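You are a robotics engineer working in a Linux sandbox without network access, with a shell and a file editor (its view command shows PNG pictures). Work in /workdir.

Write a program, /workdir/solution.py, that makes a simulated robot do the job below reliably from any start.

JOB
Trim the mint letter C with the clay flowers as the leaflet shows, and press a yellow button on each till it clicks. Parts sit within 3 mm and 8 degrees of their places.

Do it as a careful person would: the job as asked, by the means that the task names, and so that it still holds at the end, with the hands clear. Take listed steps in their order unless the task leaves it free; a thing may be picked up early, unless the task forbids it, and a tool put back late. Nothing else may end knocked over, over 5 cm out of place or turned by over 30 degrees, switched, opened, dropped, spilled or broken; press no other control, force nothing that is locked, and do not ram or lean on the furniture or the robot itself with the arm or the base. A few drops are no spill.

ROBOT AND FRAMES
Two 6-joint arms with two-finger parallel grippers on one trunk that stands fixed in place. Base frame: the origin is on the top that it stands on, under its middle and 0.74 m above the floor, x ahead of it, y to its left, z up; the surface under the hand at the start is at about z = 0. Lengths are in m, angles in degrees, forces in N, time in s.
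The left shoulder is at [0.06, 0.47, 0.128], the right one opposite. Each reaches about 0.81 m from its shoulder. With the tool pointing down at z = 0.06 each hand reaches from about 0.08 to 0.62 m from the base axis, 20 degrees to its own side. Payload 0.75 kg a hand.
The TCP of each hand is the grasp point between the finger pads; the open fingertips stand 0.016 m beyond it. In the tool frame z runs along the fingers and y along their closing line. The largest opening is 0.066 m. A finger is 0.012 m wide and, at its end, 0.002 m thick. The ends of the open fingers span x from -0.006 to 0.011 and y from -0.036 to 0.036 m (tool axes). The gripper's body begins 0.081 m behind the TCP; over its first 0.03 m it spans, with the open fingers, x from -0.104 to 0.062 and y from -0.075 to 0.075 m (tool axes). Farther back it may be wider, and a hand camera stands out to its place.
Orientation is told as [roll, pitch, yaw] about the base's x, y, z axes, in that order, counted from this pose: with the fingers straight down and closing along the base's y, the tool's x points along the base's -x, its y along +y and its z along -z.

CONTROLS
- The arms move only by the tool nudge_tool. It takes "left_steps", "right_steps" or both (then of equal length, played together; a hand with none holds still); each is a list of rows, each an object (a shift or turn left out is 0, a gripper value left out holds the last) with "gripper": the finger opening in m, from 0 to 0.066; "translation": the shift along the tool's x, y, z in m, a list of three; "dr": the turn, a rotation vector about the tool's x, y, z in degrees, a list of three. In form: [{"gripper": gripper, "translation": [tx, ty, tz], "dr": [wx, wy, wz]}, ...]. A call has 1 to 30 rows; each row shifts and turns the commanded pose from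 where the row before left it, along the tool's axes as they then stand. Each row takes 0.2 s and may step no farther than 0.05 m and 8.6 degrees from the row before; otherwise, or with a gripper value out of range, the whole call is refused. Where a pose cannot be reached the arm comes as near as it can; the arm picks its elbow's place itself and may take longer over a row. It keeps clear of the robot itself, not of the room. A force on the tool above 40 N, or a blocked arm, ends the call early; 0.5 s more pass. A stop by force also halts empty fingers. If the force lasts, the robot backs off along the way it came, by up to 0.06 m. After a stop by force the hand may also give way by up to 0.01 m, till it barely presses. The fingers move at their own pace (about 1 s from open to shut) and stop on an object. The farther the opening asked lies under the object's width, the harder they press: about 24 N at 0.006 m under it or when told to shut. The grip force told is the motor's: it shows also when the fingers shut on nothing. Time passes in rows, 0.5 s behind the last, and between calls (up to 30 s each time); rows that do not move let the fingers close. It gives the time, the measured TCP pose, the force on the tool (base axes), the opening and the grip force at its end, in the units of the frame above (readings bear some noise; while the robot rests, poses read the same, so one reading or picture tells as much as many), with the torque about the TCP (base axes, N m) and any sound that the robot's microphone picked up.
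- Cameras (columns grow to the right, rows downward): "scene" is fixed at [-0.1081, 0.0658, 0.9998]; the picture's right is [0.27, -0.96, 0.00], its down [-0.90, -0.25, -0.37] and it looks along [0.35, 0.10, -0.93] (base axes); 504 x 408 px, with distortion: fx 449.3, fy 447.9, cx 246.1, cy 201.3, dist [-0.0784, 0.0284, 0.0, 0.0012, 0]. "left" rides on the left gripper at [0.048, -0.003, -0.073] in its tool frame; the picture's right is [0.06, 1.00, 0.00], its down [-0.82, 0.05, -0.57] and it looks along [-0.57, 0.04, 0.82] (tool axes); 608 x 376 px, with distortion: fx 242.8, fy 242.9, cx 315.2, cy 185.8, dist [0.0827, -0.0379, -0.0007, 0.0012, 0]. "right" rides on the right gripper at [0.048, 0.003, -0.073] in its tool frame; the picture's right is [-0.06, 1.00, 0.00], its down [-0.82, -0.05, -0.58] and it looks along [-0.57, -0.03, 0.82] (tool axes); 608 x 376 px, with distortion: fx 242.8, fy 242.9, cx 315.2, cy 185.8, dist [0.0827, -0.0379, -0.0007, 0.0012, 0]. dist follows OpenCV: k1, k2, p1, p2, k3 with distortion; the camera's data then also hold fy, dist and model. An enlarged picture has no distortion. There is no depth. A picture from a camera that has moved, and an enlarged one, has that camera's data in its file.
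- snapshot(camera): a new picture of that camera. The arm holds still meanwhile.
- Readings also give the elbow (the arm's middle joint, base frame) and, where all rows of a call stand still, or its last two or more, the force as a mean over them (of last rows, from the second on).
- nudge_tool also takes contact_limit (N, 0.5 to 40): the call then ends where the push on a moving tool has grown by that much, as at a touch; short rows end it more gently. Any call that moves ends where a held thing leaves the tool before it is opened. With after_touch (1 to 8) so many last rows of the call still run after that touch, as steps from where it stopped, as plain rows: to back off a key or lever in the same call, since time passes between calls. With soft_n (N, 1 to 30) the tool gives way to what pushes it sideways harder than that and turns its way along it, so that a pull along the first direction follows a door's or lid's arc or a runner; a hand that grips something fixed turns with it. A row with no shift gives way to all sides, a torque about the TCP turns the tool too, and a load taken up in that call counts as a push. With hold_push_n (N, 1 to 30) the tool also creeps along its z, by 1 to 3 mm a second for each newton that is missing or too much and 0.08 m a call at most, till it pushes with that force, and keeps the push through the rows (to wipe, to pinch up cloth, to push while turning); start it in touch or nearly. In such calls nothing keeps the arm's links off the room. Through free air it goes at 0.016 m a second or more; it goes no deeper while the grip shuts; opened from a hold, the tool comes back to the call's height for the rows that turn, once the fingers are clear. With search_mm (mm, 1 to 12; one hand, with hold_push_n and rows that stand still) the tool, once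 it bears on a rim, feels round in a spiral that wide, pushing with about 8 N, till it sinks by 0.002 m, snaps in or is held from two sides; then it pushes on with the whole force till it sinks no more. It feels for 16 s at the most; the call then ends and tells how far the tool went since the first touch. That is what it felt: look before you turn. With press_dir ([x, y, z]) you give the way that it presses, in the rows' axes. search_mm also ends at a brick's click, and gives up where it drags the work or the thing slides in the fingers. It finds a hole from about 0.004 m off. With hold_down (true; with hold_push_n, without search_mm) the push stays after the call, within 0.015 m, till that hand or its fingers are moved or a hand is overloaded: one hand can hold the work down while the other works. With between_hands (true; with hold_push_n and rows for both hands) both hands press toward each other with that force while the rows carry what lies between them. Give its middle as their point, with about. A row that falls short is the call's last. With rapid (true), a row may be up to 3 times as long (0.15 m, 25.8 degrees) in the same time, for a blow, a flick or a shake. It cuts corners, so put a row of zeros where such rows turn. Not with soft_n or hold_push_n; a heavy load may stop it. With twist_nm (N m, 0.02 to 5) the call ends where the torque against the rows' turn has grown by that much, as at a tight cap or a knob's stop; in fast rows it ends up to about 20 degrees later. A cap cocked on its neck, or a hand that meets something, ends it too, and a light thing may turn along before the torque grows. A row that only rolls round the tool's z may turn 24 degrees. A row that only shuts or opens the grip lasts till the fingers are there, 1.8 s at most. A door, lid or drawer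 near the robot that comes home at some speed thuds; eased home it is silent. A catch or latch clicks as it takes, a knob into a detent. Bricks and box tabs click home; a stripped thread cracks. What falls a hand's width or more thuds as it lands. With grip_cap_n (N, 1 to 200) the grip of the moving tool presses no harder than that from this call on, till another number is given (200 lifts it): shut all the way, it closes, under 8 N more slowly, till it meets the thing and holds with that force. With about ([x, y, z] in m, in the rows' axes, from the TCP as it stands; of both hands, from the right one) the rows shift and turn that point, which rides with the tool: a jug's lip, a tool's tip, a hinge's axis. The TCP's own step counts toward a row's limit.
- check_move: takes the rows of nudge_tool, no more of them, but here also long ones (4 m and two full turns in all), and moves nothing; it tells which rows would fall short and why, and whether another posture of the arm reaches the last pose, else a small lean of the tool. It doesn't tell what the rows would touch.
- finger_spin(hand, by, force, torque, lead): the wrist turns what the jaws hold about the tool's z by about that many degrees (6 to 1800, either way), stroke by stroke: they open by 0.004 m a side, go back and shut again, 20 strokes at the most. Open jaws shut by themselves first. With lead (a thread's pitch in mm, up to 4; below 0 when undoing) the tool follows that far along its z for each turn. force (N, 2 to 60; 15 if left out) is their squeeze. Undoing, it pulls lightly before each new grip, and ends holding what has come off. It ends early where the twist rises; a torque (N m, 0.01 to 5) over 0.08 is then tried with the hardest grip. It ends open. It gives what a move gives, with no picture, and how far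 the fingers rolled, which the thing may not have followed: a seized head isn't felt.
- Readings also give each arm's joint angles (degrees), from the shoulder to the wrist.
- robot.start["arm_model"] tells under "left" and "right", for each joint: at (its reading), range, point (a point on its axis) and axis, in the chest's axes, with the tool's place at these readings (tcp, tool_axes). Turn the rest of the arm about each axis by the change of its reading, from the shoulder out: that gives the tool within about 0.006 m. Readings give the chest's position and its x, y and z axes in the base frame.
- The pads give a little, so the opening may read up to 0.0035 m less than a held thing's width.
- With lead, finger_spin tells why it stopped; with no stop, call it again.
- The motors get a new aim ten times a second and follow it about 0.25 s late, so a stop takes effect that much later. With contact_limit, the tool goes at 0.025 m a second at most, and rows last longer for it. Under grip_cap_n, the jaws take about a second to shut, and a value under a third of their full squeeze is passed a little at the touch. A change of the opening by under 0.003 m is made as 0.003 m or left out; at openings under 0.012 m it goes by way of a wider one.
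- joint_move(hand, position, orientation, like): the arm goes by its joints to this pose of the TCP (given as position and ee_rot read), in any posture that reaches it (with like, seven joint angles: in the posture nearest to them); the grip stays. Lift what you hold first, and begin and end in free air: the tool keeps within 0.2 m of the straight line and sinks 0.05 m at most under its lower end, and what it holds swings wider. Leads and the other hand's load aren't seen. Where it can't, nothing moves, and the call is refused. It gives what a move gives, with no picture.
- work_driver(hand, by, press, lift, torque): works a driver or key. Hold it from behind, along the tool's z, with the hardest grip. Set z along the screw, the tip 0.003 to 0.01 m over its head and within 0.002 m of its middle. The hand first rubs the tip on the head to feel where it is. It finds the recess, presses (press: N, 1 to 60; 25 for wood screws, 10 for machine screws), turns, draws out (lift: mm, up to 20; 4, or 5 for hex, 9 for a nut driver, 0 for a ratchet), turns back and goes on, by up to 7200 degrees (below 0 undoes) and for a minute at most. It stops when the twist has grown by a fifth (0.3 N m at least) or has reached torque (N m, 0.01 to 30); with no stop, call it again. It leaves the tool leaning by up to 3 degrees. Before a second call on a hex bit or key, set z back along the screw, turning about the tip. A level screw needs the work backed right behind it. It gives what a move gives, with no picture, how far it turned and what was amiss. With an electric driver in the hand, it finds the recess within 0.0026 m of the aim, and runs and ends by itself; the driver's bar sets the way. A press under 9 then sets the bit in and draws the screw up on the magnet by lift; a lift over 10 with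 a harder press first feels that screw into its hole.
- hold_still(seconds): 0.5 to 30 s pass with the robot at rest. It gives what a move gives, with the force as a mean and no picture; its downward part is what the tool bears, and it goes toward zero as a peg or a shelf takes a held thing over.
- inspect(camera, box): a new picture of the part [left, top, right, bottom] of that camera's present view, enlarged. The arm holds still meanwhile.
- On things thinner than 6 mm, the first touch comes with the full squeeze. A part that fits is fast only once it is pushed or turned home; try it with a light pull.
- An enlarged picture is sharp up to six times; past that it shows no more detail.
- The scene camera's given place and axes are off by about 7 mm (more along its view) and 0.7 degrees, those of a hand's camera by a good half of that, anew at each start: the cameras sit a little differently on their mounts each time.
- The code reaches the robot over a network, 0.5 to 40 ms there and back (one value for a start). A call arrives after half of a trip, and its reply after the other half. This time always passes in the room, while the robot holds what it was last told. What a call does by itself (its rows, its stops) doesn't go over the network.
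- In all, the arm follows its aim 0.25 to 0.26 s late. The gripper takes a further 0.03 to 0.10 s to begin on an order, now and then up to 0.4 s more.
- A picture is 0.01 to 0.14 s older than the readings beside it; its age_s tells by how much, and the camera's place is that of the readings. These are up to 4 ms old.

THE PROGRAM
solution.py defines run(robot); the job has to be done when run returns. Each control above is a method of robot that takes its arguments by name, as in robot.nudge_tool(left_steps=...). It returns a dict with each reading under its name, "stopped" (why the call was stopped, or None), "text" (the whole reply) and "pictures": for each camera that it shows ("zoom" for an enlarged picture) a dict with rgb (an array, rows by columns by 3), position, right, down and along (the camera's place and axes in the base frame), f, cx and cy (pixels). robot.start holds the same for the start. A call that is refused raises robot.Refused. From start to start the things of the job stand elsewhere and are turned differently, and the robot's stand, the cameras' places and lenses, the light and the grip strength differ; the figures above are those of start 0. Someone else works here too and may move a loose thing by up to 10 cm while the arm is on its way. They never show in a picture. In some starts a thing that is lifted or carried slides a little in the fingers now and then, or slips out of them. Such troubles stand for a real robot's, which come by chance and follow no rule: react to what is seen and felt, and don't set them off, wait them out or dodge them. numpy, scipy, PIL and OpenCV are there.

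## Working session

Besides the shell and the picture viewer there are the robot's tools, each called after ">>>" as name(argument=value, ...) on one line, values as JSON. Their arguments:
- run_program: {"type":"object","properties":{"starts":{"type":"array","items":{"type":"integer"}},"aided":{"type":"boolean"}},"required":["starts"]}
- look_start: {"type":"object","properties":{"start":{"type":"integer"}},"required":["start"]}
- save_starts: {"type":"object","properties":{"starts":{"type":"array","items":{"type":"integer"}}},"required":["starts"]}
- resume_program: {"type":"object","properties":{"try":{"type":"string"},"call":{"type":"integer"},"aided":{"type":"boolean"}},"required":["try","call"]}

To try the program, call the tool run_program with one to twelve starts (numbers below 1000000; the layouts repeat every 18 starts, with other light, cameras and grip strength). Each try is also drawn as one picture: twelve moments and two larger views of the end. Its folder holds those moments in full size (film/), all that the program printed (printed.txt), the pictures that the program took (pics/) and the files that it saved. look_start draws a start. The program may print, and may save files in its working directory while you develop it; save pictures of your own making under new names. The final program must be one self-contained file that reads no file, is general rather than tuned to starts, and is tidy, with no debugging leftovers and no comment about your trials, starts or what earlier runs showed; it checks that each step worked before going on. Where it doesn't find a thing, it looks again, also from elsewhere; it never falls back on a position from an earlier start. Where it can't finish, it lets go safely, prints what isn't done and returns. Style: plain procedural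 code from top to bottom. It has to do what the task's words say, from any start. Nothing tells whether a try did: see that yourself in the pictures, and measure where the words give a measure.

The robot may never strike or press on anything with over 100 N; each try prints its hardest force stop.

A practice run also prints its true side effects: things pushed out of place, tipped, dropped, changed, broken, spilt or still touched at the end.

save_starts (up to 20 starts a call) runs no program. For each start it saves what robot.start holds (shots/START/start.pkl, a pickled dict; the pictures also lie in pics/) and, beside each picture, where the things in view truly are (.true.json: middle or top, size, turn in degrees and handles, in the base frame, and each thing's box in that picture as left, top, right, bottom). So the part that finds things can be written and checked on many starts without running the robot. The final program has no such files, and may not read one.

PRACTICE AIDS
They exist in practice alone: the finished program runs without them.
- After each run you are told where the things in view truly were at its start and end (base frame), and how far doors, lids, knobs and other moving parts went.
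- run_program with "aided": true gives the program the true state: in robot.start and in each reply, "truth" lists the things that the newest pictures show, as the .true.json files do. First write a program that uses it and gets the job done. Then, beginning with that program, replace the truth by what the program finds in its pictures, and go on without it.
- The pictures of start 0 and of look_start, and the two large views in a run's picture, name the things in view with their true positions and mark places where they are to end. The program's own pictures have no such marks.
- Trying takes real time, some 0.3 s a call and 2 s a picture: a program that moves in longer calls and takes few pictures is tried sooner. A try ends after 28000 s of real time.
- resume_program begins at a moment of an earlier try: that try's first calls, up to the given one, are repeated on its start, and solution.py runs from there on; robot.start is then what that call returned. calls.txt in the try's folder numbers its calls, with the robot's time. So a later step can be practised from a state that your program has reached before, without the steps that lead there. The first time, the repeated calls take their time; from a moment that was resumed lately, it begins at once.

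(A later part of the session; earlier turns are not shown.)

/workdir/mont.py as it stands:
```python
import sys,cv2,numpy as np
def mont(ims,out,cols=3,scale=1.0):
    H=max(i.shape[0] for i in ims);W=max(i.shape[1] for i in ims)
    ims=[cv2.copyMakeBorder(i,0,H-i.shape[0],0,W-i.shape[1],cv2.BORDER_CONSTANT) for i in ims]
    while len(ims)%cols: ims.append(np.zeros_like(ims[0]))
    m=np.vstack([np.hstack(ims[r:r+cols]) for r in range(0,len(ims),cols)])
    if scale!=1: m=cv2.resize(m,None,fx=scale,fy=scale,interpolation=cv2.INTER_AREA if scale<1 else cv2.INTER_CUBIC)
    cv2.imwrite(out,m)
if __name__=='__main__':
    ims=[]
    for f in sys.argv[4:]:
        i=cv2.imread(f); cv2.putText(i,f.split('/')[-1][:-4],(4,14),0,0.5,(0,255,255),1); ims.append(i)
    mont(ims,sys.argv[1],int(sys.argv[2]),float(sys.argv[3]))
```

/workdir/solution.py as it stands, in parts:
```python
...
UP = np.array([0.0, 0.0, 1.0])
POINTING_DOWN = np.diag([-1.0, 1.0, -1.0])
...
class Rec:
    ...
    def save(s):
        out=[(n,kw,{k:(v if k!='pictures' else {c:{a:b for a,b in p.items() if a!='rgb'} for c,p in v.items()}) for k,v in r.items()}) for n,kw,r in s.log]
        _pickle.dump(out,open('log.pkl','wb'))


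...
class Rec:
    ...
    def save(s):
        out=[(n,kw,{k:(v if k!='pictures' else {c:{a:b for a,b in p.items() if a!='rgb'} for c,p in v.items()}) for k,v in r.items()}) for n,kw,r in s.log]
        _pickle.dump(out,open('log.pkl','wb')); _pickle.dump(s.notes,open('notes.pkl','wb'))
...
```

>>> run_program(starts=[3,0], aided=true)

```text
start 3: the program ran to its end; ended at 173 s after 134 calls; force stops 0; side effects: dz button2 is still touched; picture: runs/011_start3/film.png
truly, at the start (base frame, m): pegged cee letter middle [0.311, -0.026, 0.024], turned -91.0 degrees; large clay flower middle [0.471, -0.159, 0.005], turned -23.0 degrees; small clay flower middle [0.121, -0.002, 0.005], turned 21.0 degrees; large clay flower middle [0.195, 0.101, 0.005], turned -4.0 degrees; small clay flower middle [0.437, -0.259, 0.005], turned -59.0 degrees; large clay flower middle [0.194, -0.304, 0.005], turned -134.0 degrees; small clay flower middle [0.347, 0.252, 0.005], turned -17.0 degrees; flower button middle [0.28, 0.083, 0.007], turned -96.0 degrees; flower button middle [0.402, 0.191, 0.007], turned -177.0 degrees; flower button middle [0.256, -0.139, 0.007], turned 71.0 degrees; flower button middle [0.203, -0.161, 0.007], turned -170.0 degrees; flower button middle [0.324, -0.305, 0.007], turned -98.0 degrees; flower button middle [0.291, -0.241, 0.007], turned -137.0 degrees; leaflet middle [0.613, 0.134, 0.133], turned -90.0 degrees
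truly, at the end (base frame, m): pegged cee letter middle [0.311, -0.027, 0.024], turned -90.0 degrees; large clay flower middle [0.471, -0.159, 0.005], turned -23.0 degrees; small clay flower middle [0.121, -0.002, 0.005], turned 21.0 degrees; large clay flower middle [0.195, 0.101, 0.005], turned -4.0 degrees; large clay flower middle [0.243, -0.021, 0.036], turned 0.0 degrees; small clay flower middle [0.257, -0.071, 0.036], turned -62.0 degrees; flower button middle [0.28, 0.083, 0.007], turned -96.0 degrees; flower button middle [0.243, -0.021, 0.057], turned -37.0 degrees; flower button middle [0.203, -0.161, 0.007], turned -170.0 degrees; flower button middle [0.324, -0.305, 0.007], turned -98.0 degrees; flower button middle [0.291, -0.241, 0.007], turned -137.0 degrees; leaflet middle [0.613, 0.134, 0.133], turned -90.0 degrees

43 pick 0.006 [ 195.93 -306.9     3.17] [  3.97  -0.56 -20.31]
45 pick 0.0 [ 195.74 -306.81    2.67] [ 0.37  0.33 -5.84]
47 pick None [ 195.42 -307.31    2.67] [-1.3  -0.77 -0.47]
49 pick None [ 195.32 -307.34    2.69] [-0.08 -0.98  0.51]
50 grip 0.0464 32.2
52 held 1.0 92 [ 0.95 -0.75 -0.05] [-0.03 -0.28  0.03] 0.0464
55 held 0.9891 91 [ 0.19  0.06 -0.17] [ 0.13 -0.25  0.01] 0.0464
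56 align [ 1.53  1.47 39.62] [-0.26 -0.61  0.41]
58 align [ 0.57  0.03 24.02] [ 0.09 -0.04  0.38]
60 held 1.0 92 [-0.02 -0.03  0.03] [-0.06  0.11  0.01] 0.0464
61 align [ 0.32 -0.76 20.62] [0.01 0.18 0.42]
63 align [ 0.69 -0.12 20.81] [-0.19 -0.16  0.03]
65 held 1.0 92 [-0.01  0.01  0.  ] [-0.03 -0.01 -0.01] 0.0464
66 thread [-0.44 -0.46 11.58] [-0.51 -0.25  0.52]
68 held 0.9239 85 [ 0.01  0.01 -0.02] [ 0.03 -0.23  0.  ] 0.0464
69 thread [-0.79 -0.19  3.5 ] [-0.08 -0.4   0.26]
71 plan small purple left -24.0 None
77 pick 0.006 [345.83 254.22   1.  ] [ -8.87   0.76 -19.35]
79 pick 0.0 [345.17 254.57   0.18] [-3.32  0.27 -6.65]
81 pick None [344.73 254.78  -0.36] [ 0.65 -0.49  0.18]
82 grip 0.0321 31.6
84 held 0.7326 63 [ 0.5  -0.23  0.06] [ 0.16 -0.37  0.11] 0.0321
87 held 0.7674 66 [-0.03 -0.03 -0.01] [-0.07 -0.02 -0.07] 0.0321
88 align [ 1.67  0.79 42.62] [-0.43 -0.69 -0.52]
90 align [-1.62  0.31 23.66] [-0.25  0.41 -0.02]
92 held 0.7791 67 [-0.03 -0.    0.03] [-0.06  0.04  0.09] 0.0321
93 align [-1.2  -0.91 18.8 ] [-0.33  0.73  0.09]
95 align [-1.7   0.41 16.1 ] [-0.51  0.45 -0.04]
97 align [ 1.65  0.77 20.25] [ 0.04 -0.14 -0.36]
99 align [ 0.17  0.08 19.87] [-0.15 -0.1   0.05]
101 held 0.7442 64 [ 0.03 -0.   -0.03] [-0.03 -0.07  0.08] 0.0321
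102 thread [-1.81 -0.91 10.88] [ 0.05 -0.14  0.17]
104 held 0.686 59 [-0.22 -0.08  0.35] [-0.43  0.41  0.1 ] 0.0321
105 thread [-2.25 -0.42  6.14] [-0.34  0.28 -0.99]
107 plan button yellow right 8.0 None
113 pick 0.006 [ 257.5  -139.15   -0.6 ] [  3.59   1.43 -20.06]
115 pick 0.0 [ 257.19 -139.09   -0.91] [ 2.48  0.11 -6.05]
117 pick None [ 257.22 -139.34   -0.73] [ 0.99  0.09 -0.17]
118 grip 0.0148 23.0
120 held 1.0 30 [-0.29  0.06  0.95] [-0.1   1.01 -0.24] 0.0148
124 held 1.0 31 [ 0.07  0.08 -0.28] [ 0.52  0.28 -0.52] 0.0148
125 align [-0.55  0.1  28.92] [ 0.62  0.18 -0.  ]
127 align [-0.56 -2.5  18.13] [ 0.05  0.12 -0.  ]
129 held 1.0 32 [ 0.03 -0.03 -0.18] [-0.62  0.47 -2.11] 0.0148
130 align [-0.41 -1.24 11.51] [-0.95  0.33  0.  ]
132 align [-0.26 -0.88 13.72] [-0.36 -0.21 -0.  ]
134 align [-0.29  0.2   9.97] [ 0.36 -0.34  0.  ]

start 0: the program ran to its end; ended at 72 s after 39 calls; force stops 0; side effects: none; picture: runs/011_start0/film.png
truly, at the start (base frame, m): pegged cee letter middle [0.35, 0.059, 0.024], turned -90.0 degrees; large clay flower middle [0.285, -0.233, 0.005], turned 111.0 degrees; small clay flower middle [0.429, 0.267, 0.005], turned 32.0 degrees; large clay flower middle [0.182, 0.059, 0.005], turned -80.0 degrees; small clay flower middle [0.313, -0.133, 0.005], turned 3.0 degrees; large clay flower middle [0.079, -0.195, 0.005], turned -42.0 degrees; small clay flower middle [0.197, 0.373, 0.005], turned 74.0 degrees; flower button middle [0.294, -0.059, 0.007], turned 125.0 degrees; flower button middle [0.434, 0.391, 0.007], turned 96.0 degrees; flower button middle [0.486, 0.036, 0.007], turned -67.0 degrees; flower button middle [0.408, -0.086, 0.007], turned 137.0 degrees; flower button middle [0.511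, -0.199, 0.007], turned -127.0 degrees; flower button middle [0.341, 0.161, 0.007], turned -3.0 degrees; leaflet middle [0.619, 0.056, 0.133], turned -92.0 degrees
truly, at the end (base frame, m): pegged cee letter middle [0.35, 0.059, 0.024], turned -90.0 degrees; large clay flower middle [0.285, -0.233, 0.005], turned 111.0 degrees; small clay flower middle [0.429, 0.267, 0.005], turned 32.0 degrees; large clay flower middle [0.182, 0.059, 0.005], turned -80.0 degrees; small clay flower middle [0.313, -0.133, 0.005], turned 3.0 degrees; large clay flower middle [0.079, -0.195, 0.005], turned -42.0 degrees; small clay flower middle [0.197, 0.373, 0.005], turned 74.0 degrees; flower button middle [0.294, -0.059, 0.007], turned 125.0 degrees; flower button middle [0.434, 0.391, 0.007], turned 96.0 degrees; flower button middle [0.486, 0.036, 0.007], turned -67.0 degrees; flower button middle [0.408, -0.086, 0.007], turned 137.0 degrees; flower button middle [0.511, -0.199, 0.007], turned -127.0 degrees; flower button middle [0.341, 0.161, 0.007], turned -3.0 degrees
37 state [ 0.07  0.01  0.33 -1.62  3.13 -3.37 -0.08  0.12  0.46  0.15 -0.05  0.3   1.57 -2.98 -0.14 -0.01] [339.85  61.77] 15
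37 plan large pink right 24.0 None
Traceback (most recent call last):
  File "solution.py", line 1042, in run
    held=pick_up(job,arm,part,lean)
  File "solution.py", line 919, in pick_up
    raise RuntimeError(f"the {part['colour']} part is not where it was seen")
RuntimeError: the pink part is not where it was seen
```

```bash
cd /workdir && python3 mont.py v/a.png 3 1 $(ls runs/011_start0/pics/*.png | tail -1) $(ls runs/011_start3/pics/*.png | tail -5); cat > t3.py <<'EOF'

def run(robot):
    robot=Rec(robot); s=robot.start
    R=Rotation.from_euler('xyz',s['right_ee_rot'],degrees=True).as_matrix()@POINTING_DOWN
    d=(R.T@-UP).tolist()
    def show(r): print(r['t'],np.array(r['right_position'])*1e3,r['right_ee_rot'],r['right_force'],r['right_gripper_width'],r['stopped'],[ (k,r[k]) for k in r if k not in s],r['text'][:330].split('t:')[0])
    show(s)
    for F in (3,8,14,20,26):
        r=robot.nudge_tool(right_steps=[{}]*8,hold_push_n=F,press_dir=d); show(r)
        robot.snapshot(camera='right'); robot.inspect(camera='right',box=[265,100,365,200])
        print([(t['name'][:7],t['centre'],t['tilt']) for t in robot.truth if abs(t['centre'][0]-0.243)<0.02 and t['centre'][2]>0.02 or 'letter' in t['name']])
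    print(r['text'])
    robot.save()
EOF
cat src/*.py t3.py > solution.py
```

```text
(no output)
```

View /workdir/v/a.png

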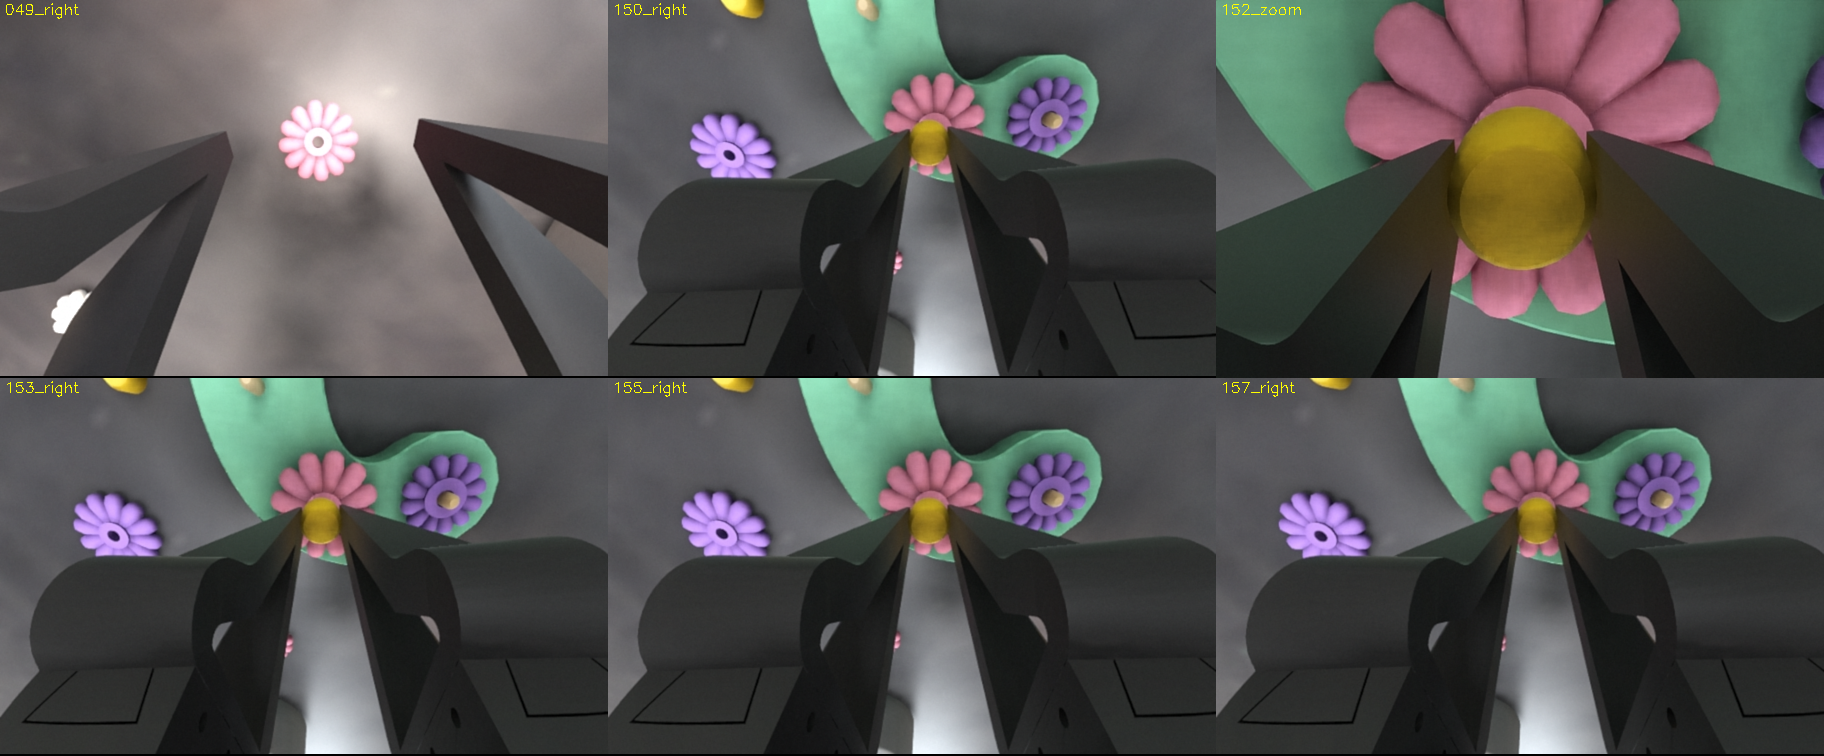

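>>> resume_program(try="011_start3", call=133, aided=true)

```text
start 3: the program ran to its end; ended at 184 s after 15 calls; force stops 0; side effects: dz flower4 is still touched; dz button2 is still touched; picture: runs/012_start3/film.png
truly, at the start (base frame, m): pegged cee letter middle [0.311, -0.026, 0.024], turned -91.0 degrees; large clay flower middle [0.471, -0.159, 0.005], turned -23.0 degrees; small clay flower middle [0.121, -0.002, 0.005], turned 21.0 degrees; large clay flower middle [0.195, 0.101, 0.005], turned -4.0 degrees; small clay flower middle [0.437, -0.259, 0.005], turned -59.0 degrees; large clay flower middle [0.194, -0.304, 0.005], turned -134.0 degrees; small clay flower middle [0.347, 0.252, 0.005], turned -17.0 degrees; flower button middle [0.28, 0.083, 0.007], turned -96.0 degrees; flower button middle [0.402, 0.191, 0.007], turned -177.0 degrees; flower button middle [0.256, -0.139, 0.007], turned 71.0 degrees; flower button middle [0.203, -0.161, 0.007], turned -170.0 degrees; flower button middle [0.324, -0.305, 0.007], turned -98.0 degrees; flower button middle [0.291, -0.241, 0.007], turned -137.0 degrees; leaflet middle [0.613, 0.134, 0.133], turned -90.0 degrees
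truly, at the end (base frame, m): pegged cee letter middle [0.314, -0.023, 0.024], turned -91.0 degrees; large clay flower middle [0.471, -0.159, 0.005], turned -23.0 degrees; small clay flower middle [0.121, -0.002, 0.005], turned 21.0 degrees; large clay flower middle [0.195, 0.101, 0.005], turned -4.0 degrees; small clay flower middle [0.437, -0.259, 0.005], turned -59.0 degrees; large clay flower middle [0.245, -0.016, 0.036], turned -1.0 degrees; small clay flower middle [0.259, -0.067, 0.036], turned -63.0 degrees; flower button middle [0.28, 0.083, 0.007], turned -96.0 degrees; flower button middle [0.402, 0.191, 0.007], turned -177.0 degrees; flower button middle [0.244, -0.017, 0.047], turned -33.0 degrees; flower button middle [0.203, -0.161, 0.007], turned -170.0 degrees; flower button middle [0.291, -0.241, 0.007], turned -137.0 degrees; leaflet middle [0.613, 0.134, 0.133], turned -90.0 degrees
-166.8] [2.3, 2.7, 3.2] 0.0148 None [] 
174.7 [237.6 -21.3  55.6] [1.3, 7.7, -166.8] [0.9, 4.3, 9.9] 0.0148 None [('left_mean force', [3.18, -0.12, 0.04]), ('right_mean force', [1.27, 3.67, 6.62]), ('heard', 'snap')] 
[('pegged ', [0.311, -0.027, 0.024], 0), ('large c', [0.243, -0.022, 0.036], 0), ('small c', [0.258, -0.072, 0.036], 0), ('flower ', [0.242, -0.022, 0.047], 1)]
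176.9 [237.7 -21.2  55.5] [1.3, 7.8, -166.8] [1.7, 7.6, 13.3] 0.015 None [('left_mean force', [2.94, -0.05, -0.13]), ('right_mean force', [0.39, 4.34, 12.75])] 
[('pegged ', [0.311, -0.027, 0.024], 0), ('large c', [0.243, -0.022, 0.036], 0), ('small c', [0.258, -0.072, 0.036], 0), ('flower ', [0.242, -0.022, 0.047], 1)]
179.1 [238.8 -19.4  55.4] [0.7, 8.2, -166.8] [0.5, 3.8, 18.0] 0.015 None [('left_mean force', [2.79, -0.3, -0.27]), ('right_mean force', [0.98, 6.28, 16.78])] 
[('pegged ', [0.312, -0.026, 0.024], 0), ('large c', [0.244, -0.02, 0.036], 0), ('small c', [0.258, -0.07, 0.036], 0), ('flower ', [0.243, -0.02, 0.047], 1)]
181.3 [238.9 -18.6  54.8] [0.2, 8.6, -166.9] [0.5, 5.5, 23.9] 0.0148 None [('left_mean force', [2.6, -0.06, 0.01]), ('right_mean force', [0.5, 5.58, 22.71])] 
[('pegged ', [0.312, -0.025, 0.024], 0), ('large c', [0.244, -0.019, 0.036], 0), ('small c', [0.258, -0.069, 0.036], 0), ('flower ', [0.243, -0.019, 0.047], 0)]
183.5 [239.8 -16.5  54.7] [-0.6, 9.2, -167.0] [1.1, 5.8, 31.8] 0.015 None [('left_mean force', [2.57, 0.01, -0.08]), ('right_mean force', [0.2, 4.44, 29.46])] 
[('pegged ', [0.314, -0.023, 0.024], 0), ('large c', [0.245, -0.016, 0.036], 0), ('small c', [0.259, -0.067, 0.036], 0), ('flower ', [0.244, -0.017, 0.047], 0)]
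t: 183.5
left_position: [0.2728, 0.4692, 0.2189]
left_ee_rot: [-1.1, 1.3, 3.7]
left_force: [1.3, 0.4, -0.9]
left_mean force: [2.57, 0.01, -0.08]
left_wrist_torque: [-0.02, -0.02, 0.01]
left_gripper_width: 0.0441
left_grip_force: 0.2
left_joint angles: [-0.9, -26.9, 0.0, 117.6, 1.2, 90.6, 2.7]
left_elbow: [-0.0229, 0.469, 0.423]
right_position: [0.2398, -0.0165, 0.0547]
right_ee_rot: [-0.6, 9.2, -167.0]
right_force: [1.1, 5.8, 31.8]
right_mean force: [0.2, 4.44, 29.46]
right_wrist_torque: [-0.55, 0.15, -0.19]
right_gripper_width: 0.015
right_grip_force: 23.0
right_joint angles: [71.4, 27.6, 0.0, 84.9, -8.5, 62.5, -118.1]
right_elbow: [0.1209, -0.2881, 0.366]
right joints allow a turn about the tool's z of: [290.0, -50.0]
chest position: [-0.0001, -0.0, 0.128]
chest axes: [[1.0, 0.0, 0.0002], [0.0, 1.0, 0.0], [-0.0002, 0.0, 1.0]]
```

```bash
cd /workdir && ls && wc -l src/*.py && cat src/a_geo.py src/b_see.py
```

```text
c1.py
dev.py
f1.py
f2.py
f3.py
f4.py
f5.py
k1.py
k2.py
k3.py
k4.py
kin0.py
l1.py
last.sh
letter0.pkl
letter1.pkl
lib0.py
m1.py
m2.py
mont.py
old
pics
runs
s1.py
s2.py
shots
solution.py
src
start0
t1.py
t2.py
t3.py
v
vis0.py
  149 src/a_geo.py
  118 src/b_see.py
  158 src/c_arm.py
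  237 src/d_find.py
  207 src/e_plan.py
  122 src/f_act.py
   17 src/log.py
   22 src/z_log.py
 1030 total
"""Trims the mint letter C with the clay flowers as the leaflet shows and presses a button onto each.

Things are located by fitting their outlines to the hand cameras' pictures. Every fit also corrects a model of
the arms' joint errors, and the last millimetres of each move are steered by sight. Lengths are in m and angles
in radians. A hand's pose is that of the point between its fingertips.
"""
import cv2
import numpy as np
from scipy.ndimage import gaussian_filter1d
from scipy.spatial.transform import Rotation

# The leaflet's design, in the order of its steps: peg (counted from the C's upper end), size and colour.
# Every flower has a petal pointing the way that the C opens.
DESIGN = [(4, "large", "pink"), (2, "large", "purple"), (0, "large", "white"),
          (5, "small", "purple"), (3, "small", "white"), (1, "small", "pink")]

WIDTH = {"large": 0.049, "small": 0.034, "button": 0.016}
FLOWER_HEIGHT = 0.009
BUTTON_HEIGHT = 0.0132
LETTER_HEIGHT = 0.030
PEG_HEIGHT = 0.018
STROKE = 0.026
LEAFLET_WIDTH, LEAFLET_DEPTH, LEAFLET_HEIGHT, LEAFLET_LEAN = 0.42, 0.193, 0.265, np.radians(27)

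HANDS = ("left", "right")
OPEN = 0.066
TRAVEL_HEIGHT = 0.07
UP = np.array([0.0, 0.0, 1.0])
POINTING_DOWN = np.diag([-1.0, 1.0, -1.0])
inv = np.linalg.inv
norm = np.linalg.norm


# ---- Geometry ----

def turn(vector):
    return cv2.Rodrigues(np.asarray(vector, float))[0]


def turn_of(matrix):
    return Rotation.from_matrix(matrix).as_rotvec()


def frame(rotation=None, origin=(0, 0, 0)):
    pose = np.eye(4)
    pose[:3, :3] = np.eye(3) if rotation is None else rotation
    pose[:3, 3] = origin
    return pose


def upright(origin, yaw=0.0):
    return frame(turn(UP * yaw), origin)


def yaw_of(pose):
    return np.arctan2(pose[1, 0], pose[0, 0])


def raised(pose, by):
    return frame(None, UP * by) @ pose


def nudge(shift):
    """The change of pose given by three lengths and a rotation vector."""
    return frame(turn(shift[3:]), shift[:3])


def spread_of(lengths, degrees):
    """The covariance of such a change."""
    return np.diag(np.r_[np.broadcast_to(lengths, 3), np.radians(np.broadcast_to(degrees, 3))] ** 2)


def apply(pose, points):
    return np.asarray(points) @ pose[:3, :3].T + pose[:3, 3]


def squared_up(axes):
    u, _, v = np.linalg.svd(np.array(axes, float).T)
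    return u @ v


def wrap(angle, period=2 * np.pi):
    return (angle + period / 2) % period - period / 2


def pose_error(goal, pose):
    return np.r_[goal[:3, 3] - pose[:3, 3], turn_of(goal[:3, :3] @ pose[:3, :3].T)]


# ---- Shapes: edge curves that run anticlockwise round a thing ----

def arc(radius, height, angles):
    return np.c_[radius * np.cos(angles), radius * np.sin(angles), np.full(len(angles), height)]


def circle(radius, height, count):
    return arc(radius, height, np.arange(count) * 2 * np.pi / count)


def shape_of(curves, convex=False):
    tangents = np.vstack([np.gradient(curve, axis=0) for curve in curves])
    return {"points": np.vstack(curves), "tangents": tangents / norm(tangents, axis=1)[:, None], "convex": convex}


def letter_spine(count):
    """Evenly spaced points on the middle line of the C's top face. It opens toward +x."""
    angles = np.radians(np.linspace(48, 312, 2000))
    line = arc(1, 0, angles) * [0.054, 0.072, 0] + [0.0089, 0, 0]
    length = np.r_[0, np.cumsum(norm(np.diff(line, axis=0), axis=1))]
    return line[np.searchsorted(length, np.linspace(0, length[-1], count))]


def letter_shape():
    spine = letter_spine(90)
    outward = (spine - [0.0089, 0, 0]) / np.array([0.054, 0.072, 1]) ** 2
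    outward /= norm(outward, axis=1)[:, None]
    ends = []
    for centre, side in ((spine[-1], outward[-1]), (spine[0], -outward[0])):
        angles = np.arctan2(side[1], side[0]) + np.linspace(0.15, np.pi - 0.15, 26)
        sixteen_sided = STROKE * np.cos(np.pi / 16) / np.cos(wrap(angles - np.pi / 16, np.pi / 8))
        ends.append(centre + arc(sixteen_sided, 0, angles))
    return shape_of([spine + STROKE * outward, ends[0], (spine - STROKE * outward)[::-2], ends[1]])


def flower_shape(width):
    tip = arc(0.104 * width, 0.0046, np.radians(np.linspace(-54, 54, 7))) + [0.396 * width, 0, 0]
    petals = [tip @ turn(UP * k * np.pi / 6).T for k in range(12)]
    return shape_of(petals + [circle(0.0034, FLOWER_HEIGHT, 24)[::-1]])


def finger_corners(opening, side):
    """The line round a fingertip as its camera sees it: down the outer edge, along the end, up the inner edge."""
    corners = np.array([[0.0096, 0.0133, -0.025], [0.0051, 0.0011, 0], [0.0051, -0.0001, 0],
                        [-0.0051, -0.0001, 0.0002], [-0.0107, 0.0014, -0.015]])
    return (corners + [0, opening / 2, 0]) * [1, side, 1]


def finger_shape(opening):
    curves = []
    for side in (1, -1):
        corners = finger_corners(opening, side)
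        curves += [np.linspace(corners[k], corners[k + 1], 12)[1:-1][::side] for k in (0, 2, 3)]
    return shape_of(curves)


SPINE = letter_spine(41)
PEGS = letter_spine(6)
SHAPES = {"letter": letter_shape(), "large": flower_shape(WIDTH["large"]), "small": flower_shape(WIDTH["small"]),
          "button": shape_of([circle(0.008, 0, 48), circle(0.008, 0.0092, 48), circle(0.0058, BUTTON_HEIGHT, 48)], True)}


# ---- Pictures ----

# For each colour: log(red / green) and log(blue / green), and the mix of channels that sets it off best.
COLOURS = {"white": ((0.05, -0.03), (1, -1, 1)), "mint": ((-0.30, -0.20), (0, 1, 0)),
           "pink": ((0.40, 0.12), (2, -2, 0)), "purple": ((0.28, 0.44), (0, -1.5, 1.5)),
           "yellow": ((0.15, -0.85), (0.5, 0.5, -1))}


def view_of(picture):
    rgb = picture["rgb"].astype(np.float32)
    tint = np.log((rgb[..., [0, 2]] + 4) / (rgb[..., [1]] + 4))
    nearest = np.argmin([((tint - np.float32(own)) ** 2).sum(2) for own, _ in COLOURS.values()], 0)
    return {"rgb": rgb, "colour": np.where(rgb.max(2) > 45, nearest, -1), "clear": np.ones(rgb.shape[:2], np.uint8),
            "focus": np.array([picture["f"], picture.get("fy", picture["f"])]),
            "centre": np.array([picture["cx"], picture["cy"]]), "dist": picture.get("dist", [0] * 5),
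            "camera": frame(squared_up([picture["right"], picture["down"], picture["along"]]), picture["position"])}


def shows(view, *colours):
    return np.isin(view["colour"], [list(COLOURS).index(colour) for colour in colours])


def project(view, points):
    """The pixels of points given in the camera's frame."""
    flat = points[..., :2] / np.maximum(points[..., 2:], 1e-3)
    square = np.minimum((flat ** 2).sum(-1, keepdims=True), 2.5)
    k1, k2, p1, p2, k3 = view["dist"]
    flat = flat * (1 + square * (k1 + square * (k2 + square * k3)) + 2 * (np.clip(flat, -2, 2) @ [p2, p1])[..., None])
    return np.clip((flat + square * [p2, p1]) * view["focus"] + view["centre"], -9e3, 9e3)


def sample(image, pixels):
    return cv2.remap(image, pixels.astype(np.float32), None, cv2.INTER_LINEAR)


def sample_mask(mask, pixels):
    return cv2.remap(mask.astype(np.uint8), pixels.astype(np.float32), None, cv2.INTER_NEAREST) > 0


def hiding(view, *bodies):
    """The view without what lies behind these convex bodies, given as points in the camera's frame."""
    clear = view["clear"].copy()
    for points in bodies:
        hull = cv2.convexHull(np.round(project(view, points)).astype(np.int32))
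        cv2.fillConvexPoly(clear, hull, 0)
        cv2.polylines(clear, [hull], True, 0, 4)
    return dict(view, clear=clear)


def outline(view, shape, pose):
    """A shape's visible edge points: their pixels, their outward normals and how far a nudge moves them outward."""
    points, tangents = shape["points"], shape["tangents"]
    if shape["convex"]:
        hull = cv2.convexHull(project(view, apply(pose, points)).astype(np.float32), returnPoints=False)[:, 0]
        points, tangents = points[hull], tangents[hull]
    pixels = project(view, apply(pose, points))
    slopes = np.stack([project(view, apply(pose, points + 1e-5 * axis)) - pixels for axis in np.eye(3)], 2) / 1e-5
    normals = np.einsum("nij,nj->ni", slopes, tangents) @ [[0, 1], [-1, 0]]
    normals /= norm(normals, axis=1)[:, None] + 1e-9
    if shape["convex"]:
        normals *= np.sign(((pixels - pixels.mean(0)) * normals).sum(1))[:, None]
    pull = np.einsum("ni,nij->nj", normals, slopes)
    clear = sample_mask(view["clear"], np.stack([pixels - 3 * normals, pixels + 3 * normals])).all(0)
    return pixels[clear], normals[clear], np.hstack([pull, np.cross(points, pull)])[clear]


def edge_layers(view, colour):
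    """The image whose fall marks an edge of this colour, and the pixels that may lie inside and outside it."""
    clear = view["clear"] > 0
    if colour == "dark":
        return -3 * view["rgb"].max(2), view["rgb"].max(2) < 90, clear
    outside = shows(view, "mint", "white") | (view["colour"] < 0) if colour == "mint" else clear
    return view["rgb"] @ np.float32(COLOURS[colour][1]), shows(view, colour) & clear, outside & clear


def edge_offsets(layers, pixels, normals, reach):
    """How far along each normal the picture's edge lies, within reach; NaN where there is none."""
    steps = np.arange(-reach.max() - 4, reach.max() + 4, 0.5)
    lines = pixels[:, None] + steps[:, None] * normals[:, None]
    contrast, inside, outside = layers
    fall = -gaussian_filter1d(sample(contrast, lines), 1.8, axis=1, order=1)
    fits = np.roll(sample_mask(inside, lines), 4, 1) & np.roll(sample_mask(outside, lines), -4, 1)
    peak = fits & (fall > 2) & (fall >= np.roll(fall, 1, 1)) & (fall > np.roll(fall, -1, 1))
    score = np.where(peak & (np.abs(steps) <= reach[:, None]), fall / (1 + (steps / reach[:, None]) ** 2), 0)
    best, row = np.clip(score.argmax(1), 1, len(steps) - 2), np.arange(len(pixels))
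    before, at, after = (fall[row, best + k] for k in (-1, 0, 1))
    offsets = steps[best] + 0.25 * (before - after) / np.minimum(before - 2 * at + after, -1e-6)
    return np.where(score.max(1) > 0, offsets, np.nan)


def fit(view, shape, colour, guess, spread, reach, starts=(np.zeros(6),)):
    """Fits a shape's pose in the camera's frame to the edges within reach, from each of the nudges in starts.

    The guess has the covariance spread. The result tells what share of the visible outline agrees.
    """
    layers, results = edge_layers(view, colour), []
    for shift in starts:
        left, agreeing = spread, np.zeros(1, bool)
        for distance in reach * 0.65 ** np.arange(9):
            pixels, normals, pull = outline(view, shape, guess @ nudge(shift))
            if len(pixels) < 12:
                agreeing = np.zeros(1, bool)
                break
            per_mm = norm(pull[:, :3], axis=1) / 1000
            span = np.clip(distance * 1000 * per_mm, 1.5 + 0.5 * per_mm, 60)
            offsets = edge_offsets(layers, pixels, normals, span)
            agreeing, found = np.abs(offsets) < 0.6 + 0.3 * per_mm, np.isfinite(offsets)
            wanted = np.nan_to_num(offsets) + pull @ shift
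            for _ in range(4):
                weight = found / (1 + ((wanted - pull @ shift) / (0.3 * span)) ** 2)
                weight *= min(1, 30 / max(found.sum(), 1)) / (0.2 ** 2 + (0.06 * per_mm) ** 2)
                left = inv(inv(spread) + pull.T @ (pull * weight[:, None]))
                shift = left @ (pull.T @ (weight * wanted))
        results.append({"pose": guess @ nudge(shift), "shift": shift, "spread": left,
                        "count": agreeing.sum(), "share": agreeing.mean()})
    return max(results, key=lambda result: result["share"] * result["count"])
```

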